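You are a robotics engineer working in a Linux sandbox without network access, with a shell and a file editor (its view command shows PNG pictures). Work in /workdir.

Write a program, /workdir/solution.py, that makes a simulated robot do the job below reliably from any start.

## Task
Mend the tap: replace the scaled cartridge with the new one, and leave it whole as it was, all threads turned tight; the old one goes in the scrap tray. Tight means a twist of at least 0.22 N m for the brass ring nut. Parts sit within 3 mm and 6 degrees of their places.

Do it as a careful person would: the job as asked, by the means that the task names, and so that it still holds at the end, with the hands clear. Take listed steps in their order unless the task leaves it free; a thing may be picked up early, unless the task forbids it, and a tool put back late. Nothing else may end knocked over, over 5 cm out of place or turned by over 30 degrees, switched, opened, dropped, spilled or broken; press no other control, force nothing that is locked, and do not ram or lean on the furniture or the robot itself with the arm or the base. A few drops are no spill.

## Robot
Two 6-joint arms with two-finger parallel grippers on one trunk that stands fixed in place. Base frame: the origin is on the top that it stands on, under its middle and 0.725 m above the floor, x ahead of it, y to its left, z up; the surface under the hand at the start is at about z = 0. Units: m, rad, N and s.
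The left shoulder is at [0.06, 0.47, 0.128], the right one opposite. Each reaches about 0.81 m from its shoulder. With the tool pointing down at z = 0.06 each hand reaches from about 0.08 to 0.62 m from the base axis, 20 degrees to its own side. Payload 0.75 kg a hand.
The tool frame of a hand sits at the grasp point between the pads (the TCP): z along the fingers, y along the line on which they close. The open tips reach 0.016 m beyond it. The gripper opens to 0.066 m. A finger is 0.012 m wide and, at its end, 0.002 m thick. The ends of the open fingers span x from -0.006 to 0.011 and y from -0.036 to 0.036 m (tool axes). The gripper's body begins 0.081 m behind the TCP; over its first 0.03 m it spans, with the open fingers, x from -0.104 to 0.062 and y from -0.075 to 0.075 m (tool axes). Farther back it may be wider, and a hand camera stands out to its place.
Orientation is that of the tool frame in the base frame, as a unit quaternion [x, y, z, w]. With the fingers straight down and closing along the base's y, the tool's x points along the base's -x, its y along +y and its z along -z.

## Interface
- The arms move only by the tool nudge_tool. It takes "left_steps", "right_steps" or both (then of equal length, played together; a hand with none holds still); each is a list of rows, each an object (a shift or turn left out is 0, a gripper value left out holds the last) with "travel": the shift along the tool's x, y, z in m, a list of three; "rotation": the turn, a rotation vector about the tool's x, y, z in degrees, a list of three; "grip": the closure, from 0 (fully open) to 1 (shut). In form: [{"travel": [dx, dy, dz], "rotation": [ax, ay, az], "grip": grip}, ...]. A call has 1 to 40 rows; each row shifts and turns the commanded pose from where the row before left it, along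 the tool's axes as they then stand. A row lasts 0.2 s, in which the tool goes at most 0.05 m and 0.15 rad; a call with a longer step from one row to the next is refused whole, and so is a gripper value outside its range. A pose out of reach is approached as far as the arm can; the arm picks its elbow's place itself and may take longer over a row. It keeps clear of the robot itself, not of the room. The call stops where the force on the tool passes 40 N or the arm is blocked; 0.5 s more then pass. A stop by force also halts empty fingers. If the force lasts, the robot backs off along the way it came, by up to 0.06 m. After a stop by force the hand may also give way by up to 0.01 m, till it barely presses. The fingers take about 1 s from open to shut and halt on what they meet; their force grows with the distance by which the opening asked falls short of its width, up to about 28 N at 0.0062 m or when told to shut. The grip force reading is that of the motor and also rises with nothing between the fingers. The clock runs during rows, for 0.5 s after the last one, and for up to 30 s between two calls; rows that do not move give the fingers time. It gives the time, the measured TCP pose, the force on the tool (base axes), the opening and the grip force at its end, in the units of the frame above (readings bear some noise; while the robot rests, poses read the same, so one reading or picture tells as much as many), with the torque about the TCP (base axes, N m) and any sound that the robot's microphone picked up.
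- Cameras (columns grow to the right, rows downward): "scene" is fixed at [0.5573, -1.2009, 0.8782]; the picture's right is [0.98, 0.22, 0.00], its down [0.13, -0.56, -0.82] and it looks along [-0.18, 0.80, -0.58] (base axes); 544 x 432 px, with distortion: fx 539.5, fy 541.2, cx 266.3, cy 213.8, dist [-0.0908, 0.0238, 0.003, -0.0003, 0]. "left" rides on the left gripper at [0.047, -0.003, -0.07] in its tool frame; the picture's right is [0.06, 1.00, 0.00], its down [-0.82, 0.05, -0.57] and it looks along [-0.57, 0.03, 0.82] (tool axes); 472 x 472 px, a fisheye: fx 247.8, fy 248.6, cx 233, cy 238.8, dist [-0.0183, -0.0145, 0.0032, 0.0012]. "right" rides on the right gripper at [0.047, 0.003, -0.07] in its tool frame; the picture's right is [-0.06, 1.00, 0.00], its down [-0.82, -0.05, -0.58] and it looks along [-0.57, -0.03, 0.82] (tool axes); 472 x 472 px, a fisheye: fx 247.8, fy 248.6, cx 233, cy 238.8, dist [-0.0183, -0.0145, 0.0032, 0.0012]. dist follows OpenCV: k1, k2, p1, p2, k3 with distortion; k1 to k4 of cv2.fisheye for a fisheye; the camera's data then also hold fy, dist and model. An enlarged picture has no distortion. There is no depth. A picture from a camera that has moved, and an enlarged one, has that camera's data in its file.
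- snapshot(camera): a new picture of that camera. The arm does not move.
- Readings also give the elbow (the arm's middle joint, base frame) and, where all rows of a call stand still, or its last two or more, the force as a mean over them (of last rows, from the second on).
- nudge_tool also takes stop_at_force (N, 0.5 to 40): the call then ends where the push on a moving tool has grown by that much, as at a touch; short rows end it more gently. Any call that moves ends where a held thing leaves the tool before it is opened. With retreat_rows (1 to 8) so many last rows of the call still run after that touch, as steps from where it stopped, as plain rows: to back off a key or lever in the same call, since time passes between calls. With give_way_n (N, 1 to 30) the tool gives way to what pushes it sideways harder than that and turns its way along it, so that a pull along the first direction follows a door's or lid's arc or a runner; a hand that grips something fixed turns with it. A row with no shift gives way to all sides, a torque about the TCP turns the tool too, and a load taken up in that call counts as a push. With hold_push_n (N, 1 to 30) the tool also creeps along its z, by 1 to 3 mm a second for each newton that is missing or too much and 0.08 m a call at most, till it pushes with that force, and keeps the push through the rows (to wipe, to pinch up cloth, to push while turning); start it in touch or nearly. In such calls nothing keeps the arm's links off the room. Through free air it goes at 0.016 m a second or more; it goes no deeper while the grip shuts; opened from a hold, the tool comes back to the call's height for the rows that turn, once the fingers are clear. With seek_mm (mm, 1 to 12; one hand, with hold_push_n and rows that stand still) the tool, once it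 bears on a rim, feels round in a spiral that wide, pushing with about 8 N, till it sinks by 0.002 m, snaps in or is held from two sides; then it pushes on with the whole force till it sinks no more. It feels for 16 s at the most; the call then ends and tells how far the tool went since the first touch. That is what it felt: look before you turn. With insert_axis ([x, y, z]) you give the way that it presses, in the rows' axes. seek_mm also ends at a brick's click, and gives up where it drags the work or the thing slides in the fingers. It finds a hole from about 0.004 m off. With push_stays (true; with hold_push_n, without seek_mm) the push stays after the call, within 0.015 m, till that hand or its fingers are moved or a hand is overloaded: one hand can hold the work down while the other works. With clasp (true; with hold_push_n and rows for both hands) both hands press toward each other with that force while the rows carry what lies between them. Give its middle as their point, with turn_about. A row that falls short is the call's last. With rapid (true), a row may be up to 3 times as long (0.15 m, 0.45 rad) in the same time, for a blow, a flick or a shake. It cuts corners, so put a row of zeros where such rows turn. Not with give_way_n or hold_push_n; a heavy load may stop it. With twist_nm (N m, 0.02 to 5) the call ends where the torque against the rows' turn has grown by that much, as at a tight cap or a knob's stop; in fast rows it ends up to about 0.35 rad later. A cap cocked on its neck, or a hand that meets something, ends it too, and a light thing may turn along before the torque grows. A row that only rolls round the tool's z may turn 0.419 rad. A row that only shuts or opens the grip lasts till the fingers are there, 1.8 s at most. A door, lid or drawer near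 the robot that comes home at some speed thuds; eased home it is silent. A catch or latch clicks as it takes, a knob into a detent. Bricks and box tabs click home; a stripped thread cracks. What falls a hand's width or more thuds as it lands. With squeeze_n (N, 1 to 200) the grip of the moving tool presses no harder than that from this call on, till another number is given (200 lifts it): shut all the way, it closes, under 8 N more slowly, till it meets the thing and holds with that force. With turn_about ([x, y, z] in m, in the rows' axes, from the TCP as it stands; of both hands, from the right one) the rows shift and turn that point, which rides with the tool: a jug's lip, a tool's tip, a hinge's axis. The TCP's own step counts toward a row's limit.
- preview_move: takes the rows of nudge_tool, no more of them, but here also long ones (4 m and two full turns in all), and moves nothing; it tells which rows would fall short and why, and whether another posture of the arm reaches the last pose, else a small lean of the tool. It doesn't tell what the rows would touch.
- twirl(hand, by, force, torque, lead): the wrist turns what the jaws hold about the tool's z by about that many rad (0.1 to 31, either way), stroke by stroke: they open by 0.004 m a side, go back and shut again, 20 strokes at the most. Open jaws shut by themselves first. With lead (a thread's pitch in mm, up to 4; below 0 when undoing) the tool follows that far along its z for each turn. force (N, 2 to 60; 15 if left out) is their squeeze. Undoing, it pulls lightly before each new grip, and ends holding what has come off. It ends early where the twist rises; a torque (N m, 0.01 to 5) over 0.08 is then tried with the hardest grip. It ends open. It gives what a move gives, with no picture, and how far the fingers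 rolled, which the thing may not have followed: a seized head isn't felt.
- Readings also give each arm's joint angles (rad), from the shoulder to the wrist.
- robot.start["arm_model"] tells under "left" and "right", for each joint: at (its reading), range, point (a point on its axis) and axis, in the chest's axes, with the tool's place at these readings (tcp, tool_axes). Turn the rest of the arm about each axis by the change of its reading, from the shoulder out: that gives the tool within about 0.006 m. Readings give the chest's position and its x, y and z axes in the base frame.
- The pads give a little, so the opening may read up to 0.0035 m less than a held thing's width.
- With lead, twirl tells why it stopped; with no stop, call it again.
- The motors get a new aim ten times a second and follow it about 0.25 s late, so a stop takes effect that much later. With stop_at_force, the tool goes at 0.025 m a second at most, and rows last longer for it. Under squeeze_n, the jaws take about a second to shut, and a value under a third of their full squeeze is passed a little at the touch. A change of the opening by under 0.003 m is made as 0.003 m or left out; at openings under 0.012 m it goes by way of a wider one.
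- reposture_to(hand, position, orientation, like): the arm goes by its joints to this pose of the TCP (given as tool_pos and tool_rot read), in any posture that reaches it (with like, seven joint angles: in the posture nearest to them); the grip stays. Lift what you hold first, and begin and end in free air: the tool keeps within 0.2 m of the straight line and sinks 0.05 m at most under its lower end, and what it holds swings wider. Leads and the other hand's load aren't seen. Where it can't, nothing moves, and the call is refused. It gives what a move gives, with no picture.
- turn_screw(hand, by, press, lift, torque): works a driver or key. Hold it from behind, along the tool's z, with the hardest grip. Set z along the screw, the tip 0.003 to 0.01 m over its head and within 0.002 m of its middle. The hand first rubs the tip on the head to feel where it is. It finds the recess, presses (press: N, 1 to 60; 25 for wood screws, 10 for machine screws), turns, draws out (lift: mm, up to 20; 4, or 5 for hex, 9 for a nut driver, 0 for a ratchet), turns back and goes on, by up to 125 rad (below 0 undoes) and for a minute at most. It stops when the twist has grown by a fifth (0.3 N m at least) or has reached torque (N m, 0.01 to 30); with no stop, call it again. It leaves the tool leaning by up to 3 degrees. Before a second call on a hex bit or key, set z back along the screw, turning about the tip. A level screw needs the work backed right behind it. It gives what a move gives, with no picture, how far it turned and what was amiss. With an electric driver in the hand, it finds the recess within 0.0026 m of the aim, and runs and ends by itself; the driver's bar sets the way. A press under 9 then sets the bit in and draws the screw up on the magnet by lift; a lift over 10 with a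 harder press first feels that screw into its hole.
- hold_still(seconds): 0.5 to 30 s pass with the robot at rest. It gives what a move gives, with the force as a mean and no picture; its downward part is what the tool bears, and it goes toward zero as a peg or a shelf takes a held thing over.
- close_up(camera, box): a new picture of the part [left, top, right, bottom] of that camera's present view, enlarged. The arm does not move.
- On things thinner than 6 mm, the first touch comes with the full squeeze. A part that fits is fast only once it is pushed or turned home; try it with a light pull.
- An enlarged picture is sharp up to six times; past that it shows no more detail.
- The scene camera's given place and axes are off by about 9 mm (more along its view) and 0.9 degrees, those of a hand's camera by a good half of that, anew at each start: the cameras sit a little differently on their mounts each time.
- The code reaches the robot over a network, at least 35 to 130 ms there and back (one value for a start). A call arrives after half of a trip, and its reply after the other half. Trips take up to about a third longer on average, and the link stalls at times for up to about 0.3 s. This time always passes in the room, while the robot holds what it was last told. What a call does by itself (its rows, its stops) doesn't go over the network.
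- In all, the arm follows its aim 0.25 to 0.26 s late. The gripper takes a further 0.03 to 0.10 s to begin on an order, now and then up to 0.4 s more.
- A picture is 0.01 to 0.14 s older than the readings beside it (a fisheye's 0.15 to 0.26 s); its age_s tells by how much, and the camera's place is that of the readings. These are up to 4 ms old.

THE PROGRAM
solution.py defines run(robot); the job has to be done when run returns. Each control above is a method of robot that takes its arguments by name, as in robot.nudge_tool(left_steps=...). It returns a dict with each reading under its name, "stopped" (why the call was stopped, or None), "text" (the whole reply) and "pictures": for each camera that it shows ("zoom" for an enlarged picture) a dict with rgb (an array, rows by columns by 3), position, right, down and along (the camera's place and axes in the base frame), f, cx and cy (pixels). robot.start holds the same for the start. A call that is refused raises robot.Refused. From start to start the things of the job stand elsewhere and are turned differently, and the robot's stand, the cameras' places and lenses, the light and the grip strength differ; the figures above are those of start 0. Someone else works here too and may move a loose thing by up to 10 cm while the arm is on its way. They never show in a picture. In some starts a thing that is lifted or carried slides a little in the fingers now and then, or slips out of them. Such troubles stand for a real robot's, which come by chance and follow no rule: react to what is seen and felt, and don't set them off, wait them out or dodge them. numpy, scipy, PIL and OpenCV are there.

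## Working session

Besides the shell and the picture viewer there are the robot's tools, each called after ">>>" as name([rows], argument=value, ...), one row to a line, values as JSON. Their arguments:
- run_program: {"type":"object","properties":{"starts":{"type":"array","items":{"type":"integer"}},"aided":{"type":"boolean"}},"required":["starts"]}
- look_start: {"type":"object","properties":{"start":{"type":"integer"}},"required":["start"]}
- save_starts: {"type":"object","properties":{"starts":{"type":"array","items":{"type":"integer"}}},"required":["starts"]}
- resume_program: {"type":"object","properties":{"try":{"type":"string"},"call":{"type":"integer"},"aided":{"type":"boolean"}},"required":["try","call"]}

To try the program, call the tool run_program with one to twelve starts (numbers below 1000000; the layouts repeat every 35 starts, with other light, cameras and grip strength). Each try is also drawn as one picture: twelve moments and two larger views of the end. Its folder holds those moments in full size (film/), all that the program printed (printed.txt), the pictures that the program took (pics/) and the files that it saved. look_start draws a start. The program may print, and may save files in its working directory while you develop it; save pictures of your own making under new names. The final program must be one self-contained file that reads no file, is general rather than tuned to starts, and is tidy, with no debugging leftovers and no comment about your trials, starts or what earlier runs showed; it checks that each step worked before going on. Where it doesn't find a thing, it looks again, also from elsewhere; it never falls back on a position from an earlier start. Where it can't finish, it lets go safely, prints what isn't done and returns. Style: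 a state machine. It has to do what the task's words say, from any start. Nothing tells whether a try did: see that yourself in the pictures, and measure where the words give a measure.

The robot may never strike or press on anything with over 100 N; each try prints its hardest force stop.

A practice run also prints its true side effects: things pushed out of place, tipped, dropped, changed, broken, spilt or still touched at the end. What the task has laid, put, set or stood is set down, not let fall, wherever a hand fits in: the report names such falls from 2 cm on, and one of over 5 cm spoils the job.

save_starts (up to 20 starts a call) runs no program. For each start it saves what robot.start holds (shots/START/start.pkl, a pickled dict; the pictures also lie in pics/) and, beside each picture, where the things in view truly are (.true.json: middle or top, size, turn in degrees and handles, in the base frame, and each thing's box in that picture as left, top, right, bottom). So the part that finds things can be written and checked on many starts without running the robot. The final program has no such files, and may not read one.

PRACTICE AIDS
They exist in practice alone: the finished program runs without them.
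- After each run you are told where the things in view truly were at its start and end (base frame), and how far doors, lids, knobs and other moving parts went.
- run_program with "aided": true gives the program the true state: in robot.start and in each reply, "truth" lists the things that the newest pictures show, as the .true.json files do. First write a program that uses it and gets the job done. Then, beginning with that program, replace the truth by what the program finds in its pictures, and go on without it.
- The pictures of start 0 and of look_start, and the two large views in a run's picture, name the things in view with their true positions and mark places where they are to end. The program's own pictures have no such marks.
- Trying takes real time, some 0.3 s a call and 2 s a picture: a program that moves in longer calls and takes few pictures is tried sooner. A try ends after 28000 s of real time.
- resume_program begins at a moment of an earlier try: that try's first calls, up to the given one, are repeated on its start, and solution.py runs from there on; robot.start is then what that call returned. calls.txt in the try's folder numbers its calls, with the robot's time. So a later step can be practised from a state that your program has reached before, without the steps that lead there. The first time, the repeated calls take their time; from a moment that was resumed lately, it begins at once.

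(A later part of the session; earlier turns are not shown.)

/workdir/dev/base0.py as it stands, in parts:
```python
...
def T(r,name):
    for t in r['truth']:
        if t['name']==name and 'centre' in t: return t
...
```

View /workdir/pics/a.png

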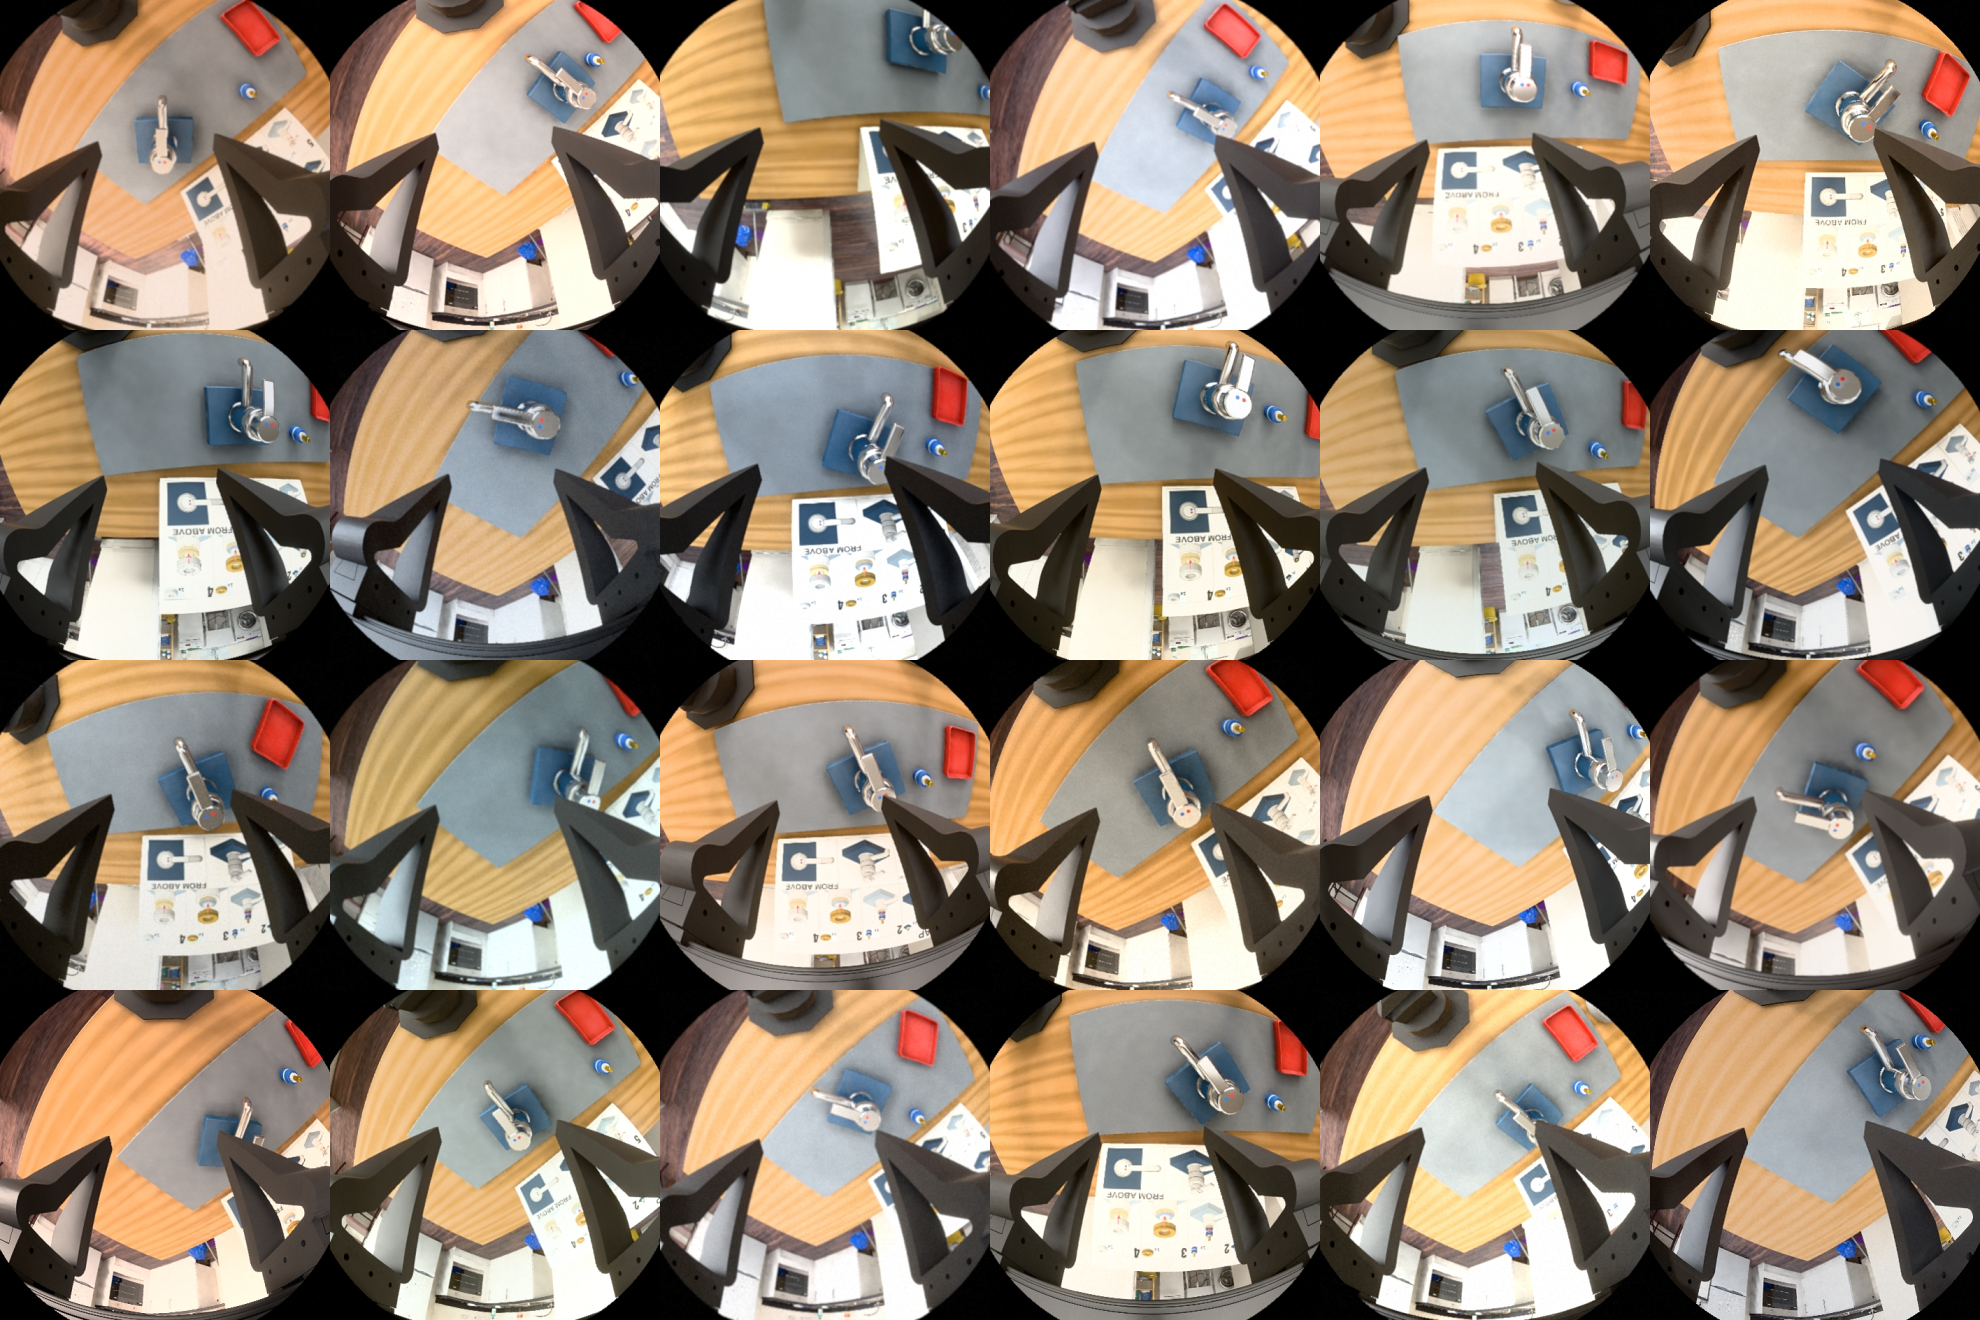

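```bash
cd /workdir; python3 - <<'E'
import pickle,numpy as np,cv2
rows=[]
for s in [0,27]:
    st,data=pickle.load(open(f'runs/006_start{s}/data.pkl','rb'))
    a=data[1][2]['rgb'][40:260,120:340]; z=data[2][2]['rgb']; zf=data[-7][2]['rgb']
    print({k:v for k,v in data[1][2].items() if k!='rgb'}); print({k:v for k,v in data[2][2].items() if k!='rgb'})
    rows.append(np.hstack([cv2.resize(a,(660,660),interpolation=cv2.INTER_NEAREST),cv2.resize(z,(660,660)),cv2.resize(zf,(660,660))]))
    print(a[60,5:50].T)
cv2.imwrite('pics/a.png',np.vstack(rows)[:,:,::-1])
E
```

```text
{'position': array([ 0.3818, -0.3136,  0.257 ]), 'right': array([6.180e-02, 9.981e-01, 4.000e-04]), 'down': array([ 0.8212, -0.0511,  0.5684]), 'along': array([ 0.5673, -0.0348, -0.8227]), 'f': 247.8, 'cx': 233.0, 'cy': 238.8, 'fy': 248.6, 'dist': array([-0.0183, -0.0145,  0.0032,  0.0012]), 'model': 'fisheye', 'age_s': 0.2}
{'position': array([ 0.3818, -0.3136,  0.257 ]), 'right': array([6.180e-02, 9.981e-01, 4.000e-04]), 'down': array([ 0.8212, -0.0511,  0.5684]), 'along': array([ 0.5673, -0.0348, -0.8227]), 'f': 245.1, 'cx': 243.4, 'cy': 371.5, 'age_s': 0.194}
[[142 140 141 141 145 145 144 142 144 144 143 142 140 142 140 141 140 139
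  138 140 140 138 135 134 131 126 126 125 121 111 100  88  81  80  83  81
   83  83  83  81  82  83  82  87  84]
 [135 133 136 135 137 137 135 133 135 135 135 134 133 134 133 134 134 132
  131 133 132 131 128 127 124 121 120 121 121 118 112 104  97  96  97  96
   98  97  97  96  96  97  96 100  98]
 [128 127 129 128 131 130 128 127 130 131 130 129 127 128 127 128 127 124
  123 127 127 124 122 122 119 116 115 116 120 122 121 118 111 108 110 109
  110 110 110 108 109 111 110 113 111]]
{'position': array([ 0.1755, -0.0288,  0.2547]), 'right': array([ 0.1094,  0.9939, -0.013 ]), 'down': array([ 0.8124, -0.0818,  0.5773]), 'along': array([ 0.5727, -0.0737, -0.8164]), 'f': 247.8, 'cx': 233.0, 'cy': 238.8, 'fy': 248.6, 'dist': array([-0.0183, -0.0145,  0.0032,  0.0012]), 'model': 'fisheye', 'age_s': 0.205}
{'position': array([ 0.1755, -0.0288,  0.2547]), 'right': array([ 0.1094,  0.9939, -0.013 ]), 'down': array([ 0.8124, -0.0818,  0.5773]), 'along': array([ 0.5727, -0.0737, -0.8164]), 'f': 245.1, 'cx': 243.4, 'cy': 371.5, 'age_s': 0.205}
[[ 53  56  56  58  58  61  62  60  55  56  57  59  57  58  60  58  51  52
   54  52  54  56  54  52  51  49  48  49  49  49  51  67 106 151 150 114
  120 123 117 107  95  85  72  65  60]
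 [ 76  77  74  76  77  80  82  83  78  78  77  77  76  79  79  77  73  73
   72  72  75  76  73  71  72  70  68  68  67  67  64  73 103 142 140 108
  115 120 115 106  95  86  73  61  57]
 [ 91  95  92  95  96  98  99  99  97  94  93  95  96  98  98  95  91  89
   89  89  93  95  93  90  88  85  85  87  85  84  78  77  99 131 129 100
  112 122 117 106  95  85  71  61  55]]
```

View /workdir/pics/a.png

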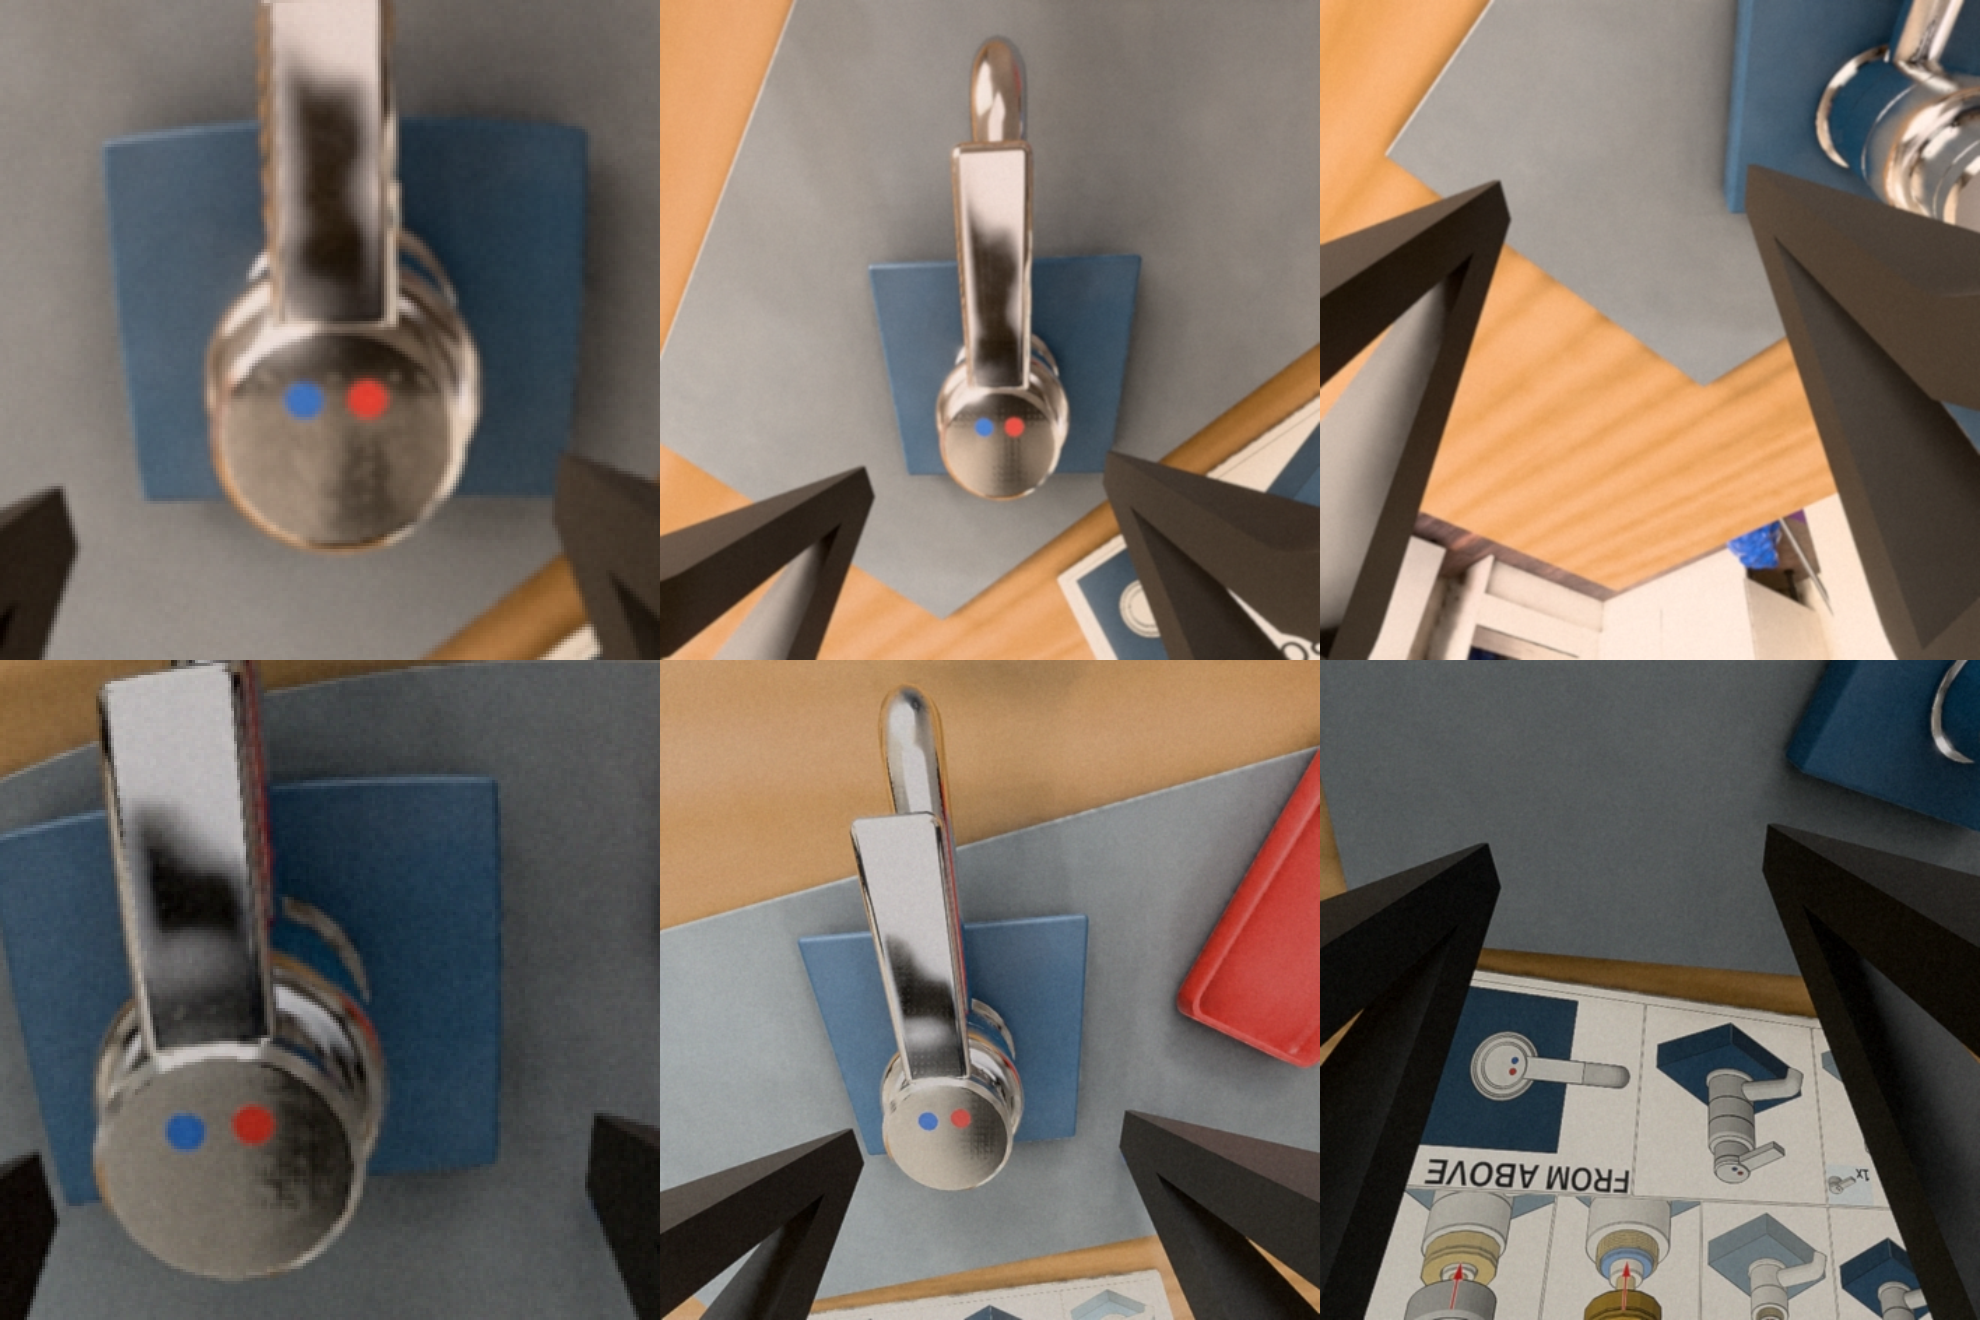

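```bash
cd /workdir; cat > dev/v0.py <<'E'
import numpy as np, cv2
from scipy.spatial.transform import Rotation as Rot
from scipy.ndimage import gaussian_filter1d
def pose(R=np.eye(3),p=(0,0,0)):
    M=np.eye(4); M[:3,:3]=R; M[:3,3]=p; return M
def twist(x): return pose(Rot.from_rotvec(x[3:6]).as_matrix(),x[:3])
def untwist(M): return np.r_[M[:3,3],Rot.from_matrix(M[:3,:3]).as_rotvec()]
inv=np.linalg.inv
def app(M,P): return np.asarray(P)@M[:3,:3].T+M[:3,3]
def unit(v): return v/np.linalg.norm(v,axis=-1,keepdims=True)
def rz(a): return Rot.from_euler('z',a).as_matrix()
class View:
    def __init__(s,pic):
        s.rgb=pic['rgb'].astype(np.float32); s.f=np.array([pic['f'],pic.get('fy',pic['f'])]); s.c=np.array([pic['cx'],pic['cy']])
        s.model=pic.get('model'); s.dist=pic.get('dist')
        s.given=pose(Rot.from_matrix(np.c_[pic['right'],pic['down'],pic['along']]).as_matrix(),pic['position'])
    def project(s,P):
        P=np.asarray(P,float)
        if s.model=='fisheye':
            r=np.maximum(np.hypot(P[...,0],P[...,1]),1e-9); t=np.arctan2(r,P[...,2]); k=s.dist
            xy=P[...,:2]*(t*(1+k[0]*t**2+k[1]*t**4+k[2]*t**6+k[3]*t**8)/r)[...,None]
        else:
            xy=P[...,:2]/np.maximum(P[...,2:],1e-4)
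            if s.model=='radial':
                r2=(xy**2).sum(-1,keepdims=True); xy=xy*(1+s.dist[0]*r2+s.dist[1]*r2**2)
        return xy*s.f+s.c
    def rays(s,uv):
        xy=(np.asarray(uv,float)-s.c)/s.f
        if s.model=='fisheye':
            d=np.maximum(np.linalg.norm(xy,axis=-1,keepdims=True),1e-9); t=d.copy(); k=s.dist
            for _ in range(8): t=d/(1+k[0]*t**2+k[1]*t**4+k[2]*t**6+k[3]*t**8)
            return np.concatenate([xy/d*np.sin(t),np.cos(t)],-1)
        return unit(np.concatenate([xy,np.ones_like(xy[...,:1])],-1))
    def inside(s,uv,m=3):
        h,w=s.rgb.shape[:2]
        ok=(uv[...,0]>m)&(uv[...,1]>m)&(uv[...,0]<w-1-m)&(uv[...,1]<h-1-m)
        if s.model=='fisheye': ok&=np.linalg.norm((uv-s.c)/s.f,axis=-1)<1.05
        return ok
    def sample(s,uv):
        uv=uv.astype(np.float32)
        return cv2.remap(s.rgb,uv[...,0],uv[...,1],cv2.INTER_LINEAR,borderMode=cv2.BORDER_REPLICATE)
    def profiles(s,uv,n,reach,step=0.5):
        o=np.arange(-reach,reach+1e-6,step); t=n[:,::-1]*[1,-1]
        g=uv[:,None]+o[None,:,None]*n[:,None]
        return o,sum(s.sample(g+k*t[:,None]) for k in(-1,0,1))/3
PL=dict(hx=0.06,hy=0.07,z0=0.012,z1=0.042,r=0.002)
def box_outline(eye,hx,hy,z0,z1,r,spacing=0.003):
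    """points on the silhouette of a rounded box and outward normals"""
    mid=np.array([0,0,(z0+z1)/2]); h=np.array([hx,hy,(z1-z0)/2])-r; e=eye-mid
    P=[];N=[];D=[]
    for a in range(3):
        b,c=(a+1)%3,(a+2)%3
        for sb in(-1,1):
            for sc in(-1,1):
                if (sb*e[b]>h[b]+r)==(sc*e[c]>h[c]+r): continue
                t=np.linspace(-h[a]+0.002,h[a]-0.002,int(2*h[a]/spacing))
                p=np.zeros((len(t),3)); p[:,a]=t; p[:,b]=sb*h[b]; p[:,c]=sc*h[c]
                n=unit(np.cross(p-e,np.eye(3)[a])); n*=np.sign(n[:,b]*sb+n[:,c]*sc)[:,None]
                P.append(p+r*n+mid); N.append(n); D.append(np.tile(np.eye(3)[a],(len(t),1)))
    return np.vstack(P),np.vstack(N),np.vstack(D)
def hidden(eye,P,caps):
    """which points lie behind one of the capsules (a,b,r)"""
    out=np.zeros(len(P),bool); d=unit(P-eye); L=np.linalg.norm(P-eye,axis=1)
    for a,b,r in caps:
        C=np.linspace(a,b,2+int(2*np.linalg.norm(np.subtract(a,b))/r))-eye
        t=d@C.T
        out|=(((C**2).sum(1)-t**2<r*r)&(t<L[:,None])&(t>0)).any(1)
    return out
def hid_cyl(eye,P,r,z0,z1):
    out=np.zeros(len(P),bool)
    for z in np.linspace(z0,z1,8):
        t=(z-eye[2])/(P[:,2]-eye[2]); q=eye[:2]+t[:,None]*(P[:,:2]-eye[:2])
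        out|=(t>0)&(t<1)&((q**2).sum(1)<r*r)
    return out
def image_normals(v,M,P,N,D):
    uv=v.project(app(M,P)); t=unit(v.project(app(M,P+1e-4*D))-uv); n=t[:,::-1]*[1,-1]
    n*=np.sign(((v.project(app(M,P+1e-4*N))-uv)*n).sum(1))[:,None]
    return uv,n
def peak(o,g):
    i=np.clip(g.argmax(1),1,len(o)-2); k=np.arange(len(g)); a,b,c=g[k,i-1],g[k,i],g[k,i+1]
    return o[i]+np.clip(0.5*(a-c)/np.minimum(a-2*b+c,-1e-9),-1,1)*(o[1]-o[0]),b
def plate_edges(v,C,reach,lever=True,PL=PL):
    eye=C[:3,3]; P,N,D=box_outline(eye,**PL)
    caps=[((-0.02,0,0.07),(-0.115,0,0.08),0.014)]
    hid=hid_cyl(eye,P,0.031,0.042,0.12)
    if lever: caps.append(((-0.02,0,0.14),(-0.07,0,0.14),0.013)); hid|=hid_cyl(eye,P,0.023,0.12,0.146)
    hid|=hidden(eye,P,caps)
    uv,n=image_normals(v,inv(C),P,N,D); k=~hid&v.inside(uv,6)
    P,uv,n=P[k],uv[k],n[k]
    if len(P)<10: return P[:0],uv[:0],n[:0],0
    o,pr=v.profiles(uv,n,reach+3)
    blue=np.log((pr[...,2]+8)/(pr[...,0]+8))
    g=-gaussian_filter1d(blue,2.5,axis=1,order=1,mode='nearest'); g[:,np.abs(o)>reach]=0
    off,st=peak(o,g); uv=uv+off[:,None]*n
    o,pr=v.profiles(uv,n,7); ins=pr[:,(o<-2.9)].mean(1); out=pr[:,o>2.9].mean(1)
    sig=pr[...,2]*((out[:,0]+1)/(out[:,2]+1))[:,None]-pr[...,0]
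    g=-gaussian_filter1d(sig,2,axis=1,order=1,mode='nearest'); g[:,np.abs(o)>2.5]=0
    off,_=peak(o,g); uv=uv+off[:,None]*n
    con=np.log((ins[:,2]+8)/(ins[:,0]+8))-np.log((out[:,2]+8)/(out[:,0]+8))
    k=(con>0.15)&(out[:,1]>0.6*ins[:,1])&(ins[:,2]>1.1*ins[:,0])&v.inside(uv,6)
    return P[k],uv[k],n[k],len(P)
def solve(res,x0,scale,prior=None,iters=4):
    """robust Gauss-Newton; prior = sigma per parameter about 0"""
    x=np.array(x0,float)
    for _ in range(iters):
        r=res(x); J=np.array([(res(x+1e-6*e)-r)/1e-6 for e in np.eye(len(x))]).T
        w=1/(1+(r/scale)**2)**2/scale**2
        H=J.T@(J*w[:,None]); g=J.T@(w*r)
        if prior is not None: H=H+np.diag(1/prior**2); g=g+x/prior**2
        x=x-np.linalg.solve(H,g)
    return x,res(x),H
def fit_plate(v,C,reaches=(30,15,8,4,3),lever=True,PL=PL):
    for reach in reaches:
        P,uv,n,tot=plate_edges(v,C,reach,lever,PL)
        if len(P)<20: return C,dict(n=0,tot=tot,rms=9,P=P,uv=uv,nn=n)
        Pc=app(inv(C),P)
        x,r,H=solve(lambda x:((v.project(app(twist(x),Pc))-uv)*n).sum(1),np.zeros(6),max(reach/3,0.7),np.array([.01]*3+[.03]*3))
        C=C@inv(twist(x))
    k=np.abs(r)<1
    return C,dict(n=k.sum(),tot=tot,rms=np.sqrt((r[k]**2).mean()),P=P[k],uv=uv[k],nn=n[k],H=H)
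def blueness(v):
    im=cv2.GaussianBlur(v.rgb,(0,0),1.0); return np.log((im[...,2]+8)/(im[...,0]+8))
def coarse_plate(v,C,span=0.05):
    """shift the camera level so that the plate outline lies on the blue patch"""
    b=blueness(v); s=0.002; g=np.arange(-0.09-span,0.09+span+1e-9,s); X,Y=np.meshgrid(g,g)
    uv=v.project(app(inv(C),np.dstack([X,Y,0*X+0.04]))).astype(np.float32)
    top=cv2.remap(b,uv[...,0],uv[...,1],cv2.INTER_LINEAR); ok=v.inside(uv)
    m=np.clip((top-np.median(top[ok])-0.1)/0.2,0,1)*ok
    k=np.arange(-0.09,0.0901,s); KX,KY=np.meshgrid(k,k); K=np.where((abs(KX)<0.06)&(abs(KY)<0.07),1,-2).astype(np.float32)
    sc=cv2.matchTemplate(m.astype(np.float32),K,cv2.TM_CCORR); i,j=np.unravel_index(sc.argmax(),sc.shape)
    return pose(p=[span-j*s,span-i*s,0])@C
def dots(v,C):
    out=[]
    for y,ch in((-0.005,2),(0.005,0)):
        P=app(inv(C),np.array([-0.008,y,0.145])); u=v.project(P); R=int(v.f[0]*0.0065/np.linalg.norm(P))
        if not v.inside(u,R+1): out.append([np.nan]*2); continue
        x,yy=int(u[0]),int(u[1]); w=v.rgb[yy-R:yy+R+1,x-R:x+R+1]; s=w[...,ch]-w[...,1] if ch==0 else w[...,2]-w[...,0]
        s=np.clip((s-np.median(s))/(s.max()-np.median(s)),0.3,0.7)-0.3; G=np.mgrid[-R:R+1,-R:R+1]
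        out.append([x+(s*G[1]).sum()/s.sum(),yy+(s*G[0]).sum()/s.sum()])
    return np.array(out)
E
cat > dev/t1.py <<'E'
import pickle,sys,time
from v0 import *
np.set_printoptions(precision=2,suppress=True,linewidth=170)
for s in [8,0,24,27]:
    st,data=pickle.load(open(f'../runs/006_start{s}/data.pkl','rb'))
    d=[t for t in st['truth'] if t['name']=='chrome dome'][0]
    W=pose(rz(np.radians(d['yaw']+90)),[*d['centre'][:2],0]); out=[]
    for i,(tag,r,pic,cp,cR) in enumerate(data):
        if 'finger' in tag: continue
        v=View(pic); C0=inv(W)@v.given; t0=time.time()
        C,inf=fit_plate(v,coarse_plate(v,C0),(15,15,8,4,3))
        u=dots(v,C); ry=v.rays(u)@C[:3,:3].T; X=C[:3,3]+ry*((0.145-C[2,3])/ry[:,2])[:,None]
        e=W@C
        if s==8 and i<40: print(s,i,tag,inf['n'],inf['tot'],round(inf['rms'],2),'dp',(e[:3,3]-v.given[:3,3])*1000,'dr',np.degrees(Rot.from_matrix(e[:3,:3]@v.given[:3,:3].T).as_rotvec()),'dots',X[:,:2].ravel()*1000,round(time.time()-t0,2))
        out.append((tag,r,v.given,e,inf,cp,cR,u))
    pickle.dump((st['arm_model'],W,out),open(f'fit{s}.pkl','wb'))
E
cd dev; python3 t1.py
```

```text
8 0 v 138 140 0.2 dp [ 1.36  3.56 -6.4 ] dr [ 2.94 -0.64  0.22] dots [-7.94 -4.27 -7.88  5.75] 0.03
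8 1 v 118 119 0.16 dp [ 0.59  3.22 -6.15] dr [ 3.05 -0.75 -0.12] dots [-7.92 -4.62 -7.95  5.53] 0.02
8 2 z 120 120 0.1 dp [ 0.85  2.22 -6.1 ] dr [ 3.26 -0.6  -0.14] dots [-7.66 -5.06 -7.64  5.06] 0.02
8 3 roll 103 105 0.18 dp [-7.69 -1.95 -4.5 ] dr [ 2.73 -0.79 -0.2 ] dots [-9.26 -4.92 -9.19  5.26] 0.02
8 4 roll 0 123 9 dp [-13.03 -33.62   0.  ] dr [ 0. -0. -0.] dots [-8.98 -0.4  -8.7  10.79] 0.01
8 5 roll 117 119 0.21 dp [ 1.51  4.64 -6.86] dr [ 3.33 -0.59 -0.21] dots [-7.41 -4.75 -7.44  5.35] 0.02
8 6 roll 99 99 0.18 dp [-2.12  7.1  -9.29] dr [ 4.09 -0.62 -0.19] dots [-7.58 -5.87 -7.54  4.3 ] 0.02
8 7 roll 121 121 0.19 dp [-8.51 10.9  -8.91] dr [ 3.39 -0.47 -0.27] dots [-8.56 -4.29 -8.55  5.84] 0.02
8 8 roll 138 139 0.22 dp [-11.     8.37  -7.85] dr [ 2.9   0.16 -0.3 ] dots [-8.24 -3.42 -8.23  6.56] 0.02
8 9 roll 126 130 0.22 dp [-12.93  -1.47  -5.35] dr [ 3.69 -0.46 -0.27] dots [-8.71 -6.35 -8.69  3.6 ] 0.02
8 10 roll 138 139 0.2 dp [-11.52   7.31  -7.91] dr [ 3.14 -0.   -0.35] dots [-8.3  -3.96 -8.33  6.  ] 0.02
8 11 roll 121 121 0.18 dp [-8.57 10.57 -9.11] dr [ 3.47 -0.49 -0.26] dots [-8.53 -4.44 -8.57  5.7 ] 0.02
8 12 roll 100 100 0.15 dp [-1.68  7.81 -8.99] dr [ 3.95 -0.49 -0.22] dots [-7.36 -5.53 -7.35  4.64] 0.02
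8 13 roll 113 119 0.19 dp [ 1.26  5.31 -7.02] dr [ 3.18 -0.66 -0.19] dots [-7.75 -4.46 -7.76  5.6 ] 0.02
8 14 roll 0 123 9 dp [-13.03 -33.62   0.  ] dr [ 0.  0. -0.] dots [-9.59 -0.01 -8.65 10.45] 0.01
8 15 v 118 119 0.14 dp [ 0.58  3.42 -6.28] dr [ 2.97 -0.79 -0.17] dots [-8.1  -4.43 -8.11  5.68] 0.02
8 16 small 119 120 0.15 dp [ 0.8   3.29 -6.32] dr [ 2.99 -0.75 -0.15] dots [-7.95 -4.49 -7.96  5.63] 0.02
8 17 small 124 124 0.14 dp [ 1.39  2.7  -6.55] dr [ 3.1  -0.73 -0.14] dots [-7.78 -4.69 -7.78  5.43] 0.02
8 18 small 123 123 0.16 dp [ 1.39  3.34 -6.3 ] dr [ 3.01 -0.7  -0.16] dots [-7.85 -4.46 -7.82  5.63] 0.02
8 19 small 118 119 0.14 dp [ 0.41  2.39 -6.17] dr [ 3.24 -0.84 -0.12] dots [-7.93 -5.04 -7.95  5.08] 0.02
8 20 small 119 119 0.14 dp [ 1.17  3.41 -6.38] dr [ 2.99 -0.67 -0.13] dots [-7.72 -4.47 -7.78  5.69] 0.02
8 21 small 109 116 0.16 dp [ 0.43  4.29 -6.58] dr [ 2.81 -0.82 -0.09] dots [-8.18 -4.31 -8.2   5.83] 0.02
8 22 small 107 115 0.14 dp [ 1.04  3.29 -6.52] dr [ 2.99 -0.66 -0.11] dots [-7.75 -4.54 -7.77  5.6 ] 0.02
8 23 small 117 118 0.15 dp [ 0.86  3.04 -6.18] dr [ 3.07 -0.69 -0.18] dots [-7.75 -4.66 -7.77  5.49] 0.02
8 24 small 120 120 0.14 dp [ 0.86  2.99 -6.43] dr [ 3.02 -0.71 -0.13] dots [-7.81 -4.51 -7.86  5.65] 0.02
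8 25 small 121 121 0.15 dp [ 0.65  2.49 -6.19] dr [ 3.18 -0.74 -0.07] dots [-7.86 -4.82 -7.87  5.28] 0.02
8 26 small 120 121 0.16 dp [ 1.66  4.03 -6.17] dr [ 2.84 -0.53 -0.14] dots [-7.58 -4.05 -7.62  6.06] 0.02
8 27 small 118 119 0.15 dp [ 0.61  3.17 -6.34] dr [ 3.04 -0.81 -0.08] dots [-7.95 -4.66 -7.96  5.52] 0.02
8 28 rand 82 103 0.25 dp [ 2.23  5.76 -3.65] dr [ 3.12 -0.05  0.1 ] dots [-8.04 -4.74 -6.46  8.82] 0.02
8 29 rand 150 152 0.21 dp [ 0.56  2.59 -8.  ] dr [ 2.88 -0.8   0.22] dots [-8.44 -4.2  -8.35  5.89] 0.02
8 30 rand 86 106 0.29 dp [10.81 11.51 -8.86] dr [ 1.07  2.33 -0.02] dots [-7.67  0.33 -7.75 10.48] 0.02
8 31 rand 87 118 0.2 dp [ 2.4  21.68 -5.15] dr [ 0.47  0.36 -0.08] dots [-8.58  0.41 -9.07 10.55] 0.02
8 32 rand 130 131 0.18 dp [ 4.75  8.41 -2.63] dr [ 3.44 -1.39  0.85] dots [-8.73 -4.52 -8.79  5.53] 0.02
8 33 rand 112 114 0.21 dp [ 3.92 10.12 -4.93] dr [ 2.41 -0.33 -0.37] dots [-11.14 -12.98  -8.54   6.35] 0.02
8 34 rand 137 140 0.19 dp [-2.2  11.33 -7.36] dr [ 2.37  0.08 -0.13] dots [-8.53 -2.52 -8.48  7.65] 0.02
8 35 rand 104 118 0.14 dp [ 7.36  4.59 -5.89] dr [ 3.37  0.47 -0.  ] dots [-5.14 -3.68 -5.13  6.35] 0.02
8 36 rand 117 140 0.23 dp [ 5.23 13.22 -5.36] dr [2.05 1.22 0.03] dots [ -9.18 -10.76  -7.56   8.03] 0.02
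8 37 rand 53 115 0.19 dp [10.2  35.11 -1.54] dr [ 0.88  0.07 -1.01] dots [-9.37 -6.03 -6.77  6.12] 0.02
8 38 rand 84 102 0.17 dp [ 4.01 12.62 -2.74] dr [ 0.98 -0.18 -0.49] dots [-7.56 -0.74 -7.75  8.86] 0.02
8 39 rand 126 141 0.21 dp [-3.34  9.41 -5.79] dr [ 2.25 -0.66 -0.01] dots [-9.47 -3.29 -9.56  6.84] 0.02
```

```bash
cd /workdir/dev; cat > k0.py <<'E'
JOINTS=[0,1,3,4,5,6]
class Kin:
    def __init__(s,m,chest):
        s.at=np.array(m['at'])[JOINTS]; s.lim=np.array(m['range'])[JOINTS]; s.pt=np.array(m['point'])[JOINTS]+chest
        s.ax=unit(np.array(m['axis'])[JOINTS]); s.T0=pose(Rot.from_matrix(np.array(m['tool_axes']).T).as_matrix(),np.array(m['tcp'])+chest)
    def fk(s,q,jac=False):
        Rs=Rot.from_rotvec(s.ax*(q-s.at)[:,None]).as_matrix(); M=np.eye(4); A=[];P=[]
        for R,p,a in zip(Rs,s.pt,s.ax):
            A.append(M[:3,:3]@a); P.append(app(M,p)); M=M@pose(R,p-R@p)
        M=M@s.T0
        if not jac: return M
        A=np.array(A); return M,np.c_[np.cross(A,M[:3,3]-np.array(P)),A].T
    def ik(s,T,q):
        q=q.copy()
        for _ in range(60):
            M,J=s.fk(q,True); e=np.r_[T[:3,3]-M[:3,3],Rot.from_matrix(T[:3,:3]@M[:3,:3].T).as_rotvec()]
            if np.abs(e).max()<1e-7: break
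            d=np.linalg.solve(J.T@J+1e-8*np.eye(6),J.T@e); q+=d*min(1,0.4/np.abs(d).max())
        return q
E
cat > t2.py <<'E'
import pickle
from v0 import *
exec(open('k0.py').read())
np.set_printoptions(precision=1,suppress=True,linewidth=170)
st=pickle.load(open('../shots/8/start.pkl','rb')); K=Kin(st['arm_model']['right'],np.array([0,0,0.128]))
log=pickle.load(open('../runs/005_start8/log.pkl','rb')); ql=0
for n,kw,r,cp,cR in log[:46]:
    if n!='nudge_tool': continue
    q=np.array(r['right_joint angles'])[JOINTS]; M,J=K.fk(q,True); qc=K.ik(pose(cR,cp),q)
    print((M[:3,3]-r['right_tool_pos'])*1000,'c-q',(qc-q)*1000,'dq',(q-ql)*1000,'tau',J.T@np.r_[r['right_ft_force'],r['right_ft_torque']]*10); ql=q
for s in [8,0,27]:
    am,W,out=pickle.load(open(f'fit{s}.pkl','rb')); K=Kin(am['right'],np.array([0,0,0.128])); E=[];D=[]
    for o in out:
        r=o[1]; q=np.array(r['right_joint angles'])[JOINTS]; M=K.fk(q); E.append((M[:3,3]-r['right_tool_pos'])*1000); D.append((K.ik(pose(o[6],o[5]),q)-q)*1000)
    print(s,np.mean(E,0),np.std(E,0),np.percentile(D,5,axis=0),np.percentile(D,95,axis=0))
E
python3 t2.py
```

```text
[0.1 0.1 0.4] c-q [-0.4 -1.1  2.8  0.5 -2.1 -1. ] dq [ 857.   -5. 1354.    0. 1812.  853.] tau [ 0.1  1.1  6.5  0.   3.  -0.1]
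[0.1 0.1 0.4] c-q [-0.4 -1.1  2.8  0.5 -2.1 -1. ] dq [0. 0. 0. 0. 0. 0.] tau [-0.3  2.   7.9 -0.2  3.9 -0.3]
[0.1 0.1 0.4] c-q [ 4.8  4.1 -8.   0.8 -2.2  2.4] dq [  23.  396. -398.    0.  -11.  343.] tau [-1.9 13.8 34.4 -0.1 23.9 -0.9]
[-0.   0.2 -0.5] c-q [ 4.8  2.1 -5.   0.8 -2.2  1.4] dq [ 0.  2. -3.  0.  0.  1.] tau [-2.8 12.7 33.8 -0.9 24.  -0.9]
[-0.1  0.  -0.1] c-q [  3.8 -20.8  14.9   0.8 -10.1  -0.8] dq [   1.   -7.  262.    0. -244.    2.] tau [ -2.8  -1.3 -28.9  -0.9 -23.1  -0.5]
[ 0.   0.3 -0. ] c-q [  3.8 -20.8  11.9   0.8  -6.1  -0.8] dq [ 0.  0.  3.  0. -4.  0.] tau [ -2.4  -5.8 -32.3  -0.6 -23.3  -0.7]
[ 0.   0.2 -0.1] c-q [  0.5 -16.    4.4   0.8  -3.5  -4.2] dq [0. 0. 0. 0. 0. 0.] tau [-3.6 10.1 -3.8 -0.8 -9.4  0.1]
[ 0.1 -0.2 -0. ] c-q [ -2.9 -11.1  -1.2   0.8  -4.8  -7.5] dq [ 0.  0. -2.  0.  4.  0.] tau [ 1.8 12.7 22.7  2.  11.6  1. ]
[-0.2 -0.1  0.1] c-q [-6.2 -6.2 -3.8  0.8 -4.1 -7.8] dq [ 0.  0. -5.  0.  2. -3.] tau [ 4.5 14.7 25.3  2.6 12.5  0.5]
[-0.2  0.3 -0.1] c-q [-8.4 -2.2 -1.6  0.8 -4.3 -7. ] dq [ -1.   1. -10.   0.   3.  -4.] tau [-1.1  8.8 29.2  0.1 19.1  0.9]
[-0.3  0.1  0.1] c-q [-9.7  0.8 -0.4  0.8 -5.5 -8.3] dq [-2.  2. -9.  0.  4. -2.] tau [ 4.3 12.9 34.9  2.8 21.6  1. ]
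[-0.2  0.4 -0.3] c-q [-7.9  1.8 -3.3  0.8 -3.6 -6.6] dq [-5.  4. -5.  0.  1. -5.] tau [ 2.9  8.8 30.2  2.1 20.3  0.8]
[-0.4  0.2 -0.2] c-q [-4.7 -4.2  6.6  0.8 -8.5 -3.3] dq [ 0.  1. -2.  0.  2.  0.] tau [4.7 1.5 8.5 2.6 6.4 0.3]
[-0.2  0.5  0.3] c-q [-1.4 -8.2 14.4  0.8 -9.3 -0. ] dq [ 0. -1.  0.  0. -2.  0.] tau [ -0.7  -6.8 -10.6  -0.1  -4.5  -0.5]
[-0.5  0.2 -0. ] c-q [  1.8 -13.2  20.2   0.8 -11.1   3.2] dq [ 0.  0.  2.  0. -1.  0.] tau [ -1.  -10.  -20.8  -0.1 -11.4  -0.9]
[-0.1  0.2  0.1] c-q [  5.1 -18.1  15.8   0.8  -7.8   1.5] dq [ 0.  0. 12.  0. -6.  5.] tau [ -3.7  -6.5 -27.3  -1.  -18.9  -0.7]
[ 0.2  0.  -0. ] c-q [  5.5 -23.   16.4   0.8  -9.5   0.8] dq [ 3.  0.  7.  0. -1.  4.] tau [ -1.7  -3.3 -29.9  -0.5 -22.6  -0.7]
[-0.7 -0.1  0.2] c-q [  4.8 -23.8  14.9   0.8  -8.1   1.2] dq [ 4. -4.  9.  0. -4.  3.] tau [ -2.   -1.  -30.4  -0.7 -24.1  -0.6]
[ 0.6 -0.2  0.7] c-q [  6.5 -17.9   7.7   0.8  -4.9   1.9] dq [ 1.  0. -2.  0.  0.  2.] tau [-3.8  8.6  0.8 -1.5 -4.7 -0.7]
[-0.1  0.1  0.7] c-q [  5.2 -12.   -1.5   0.8  -3.6   0.6] dq [4. 0. 0. 0. 2. 4.] tau [-2.1 17.7 18.2 -0.9  5.  -1.1]
[-0.  -0.2  0.6] c-q [ 5.9 -6.  -1.9  0.8 -5.3  2.3] dq [ 2.  0. -9.  0.  5.  1.] tau [-3.8 12.7 24.4 -1.2 12.9 -0.8]
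[ 0.7 -0.1  0.7] c-q [ 7.6  0.1 -3.3  0.8 -3.9  3. ] dq [ 1.  0. -8.  0.  2.  2.] tau [ 1.5 11.7 29.9  1.  18.4 -0.6]
[-0.3  0.5  0.5] c-q [ 4.3  1.2 -1.9  0.8 -3.4  1.7] dq [  6.   5. -11.   0.   3.   4.] tau [ 0.7 10.3 33.7  0.2 22.3 -1.4]
[-0.1  0.1  0.3] c-q [ 5.9  0.3 -1.5  0.8 -3.9  3.3] dq [  1.   7. -10.   0.   4.   1.] tau [-5.6 11.2 33.6 -1.8 22.  -0.9]
[-0.   0.1 -0.4] c-q [ 3.3 -7.8  8.1  0.8 -7.4  0.7] dq [0. 2. 0. 0. 0. 0.] tau [-3.5  0.4  8.4 -0.9  7.7 -0.5]
[-0.2  0.1  0.6] c-q [  0.6 -11.9  14.7   0.8  -6.9  -2. ] dq [ 0. -2.  3.  0. -4.  0.] tau [ -0.1  -9.5 -24.3   0.5 -14.8  -0. ]
[-0.4  0.   0.5] c-q [ -2.1 -18.   17.1   0.8  -7.3  -4.7] dq [ 0.  0.  7.  0. -3.  0.] tau [  1.6  -6.7 -26.7   1.9 -18.4   1.1]
[-0.2 -0.1  0.5] c-q [ -4.8 -24.   17.5   0.8  -8.6  -6.4] dq [ 0.  0.  9.  0. -2. -1.] tau [  0.7  -2.8 -29.9   1.  -23.    0.8]
[-0.2 -0.2 -0.1] c-q [ -7.5 -22.9  12.7   0.8  -6.9  -7.1] dq [ 0. -7. 14.  0. -5. -2.] tau [ -1.1  -5.3 -33.4   0.2 -24.4   0.5]
[-0.6  0.2 -0.4] c-q [ -9.2 -25.8  16.9   0.8  -8.1  -7.8] dq [-1. -3.  5.  0. -2. -2.] tau [  2.   -5.8 -34.    1.9 -24.6   0.8]
[-0.6  0.3 -0.3] c-q [ -9.2 -26.   10.4   0.8  -5.5  -7.8] dq [0. 0. 0. 0. 4. 0.] tau [  3.5   4.7 -11.2   2.4 -12.7   0.8]
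[-0.7  0.2  0.3] c-q [ -9.2 -22.1   3.9   0.8  -3.9  -7.8] dq [ 0. -4.  0.  0.  5.  0.] tau [ 1.4 16.   0.2  1.4 -9.4  0.5]
[-0.6  0.4  0. ] c-q [ -9.2 -21.2  -2.7   0.8  -4.3  -7.8] dq [ 0. -1.  0.  0.  7.  0.] tau [ 2.6 16.1  7.5  2.2 -3.2  1.2]
[-0.7  0.1 -0. ] c-q [ -9.2 -22.2  -0.3   0.8  -6.6  -7.8] dq [ 0.  1. -9.  0.  9.  0.] tau [ 4.  16.8 14.4  2.5  2.   0.8]
[-0.3  0.8  0.2] c-q [ -9.2 -22.1  -0.    0.8  -2.9  -7.8] dq [ 0.  0. -7.  0.  3.  0.] tau [ 1.9 15.8  4.4  1.8 -5.7  0.9]
[-0.4  0.8  0.2] c-q [ -9.2 -22.   -1.9   0.8  -3.2  -7.8] dq [ 0.  0. -5.  0.  7.  0.] tau [ 1.2 21.7 13.7  1.5 -1.3  1.2]
[-0.8  0.3 -0.3] c-q [ -9.2 -22.1   5.    0.8 -11.9  -7.8] dq [0. 0. 0. 0. 2. 0.] tau [ 4.6 20.4  9.9  3.2 -2.1  0.9]
[-0.4  0.5 -0.4] c-q [ -9.2 -22.2  11.7   0.8  -7.6  -7.8] dq [  0.   0.   0.   0. -11.   0.] tau [ -0.2  -6.8 -29.    0.6 -20.1   0.5]
[ 0.5 -0.   0.1] c-q [ -5.2 -21.2  13.3   0.8  -7.3  -5.8] dq [-4. -1.  5.  0. -7. -2.] tau [  0.1  -7.7 -31.7   0.9 -22.    0.6]
[ 0.  -0.5 -0. ] c-q [ -5.2 -21.1  13.9   0.8  -8.9  -5.8] dq [ 0.  0.  6.  0. -5.  0.] tau [  4.4  -3.3 -27.3   2.6 -20.4   0.9]
[ 0.2 -0.3 -0. ] c-q [ -5.2 -21.   15.4   0.8  -8.5  -5.8] dq [ 0.  0.  5.  0. -7.  0.] tau [  1.6  -5.5 -30.7   1.7 -21.8   1. ]
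[ 0.5 -0.2  0.2] c-q [ -5.2 -20.8  18.9   0.8 -10.1  -5.8] dq [ 0.  0.  3.  0. -5.  0.] tau [  8.8  -2.3 -27.4   4.6 -20.9   0.7]
8 [-0.  -0.   0.1] [0.2 0.2 0.3] [ -7.2 -60.7 -73.2 -13.7 -23.3  -8.2] [195.6  43.7  59.9   4.2  23.6 609.8]
0 [-0.  -0.1 -0.1] [0.2 0.2 0.3] [ -2.7 -20.5  -8.8  -9.3  -9.7  -5.3] [ 6.8  2.7 14.9  0.9  2.3 13.3]
27 [ 0.   0.  -0.1] [0.3 0.2 0.3] [ -12.2  -16.1 -117.1   -7.    -7.4  -14.4] [194.4  72.5   7.1   8.4  77.4 580.9]
```

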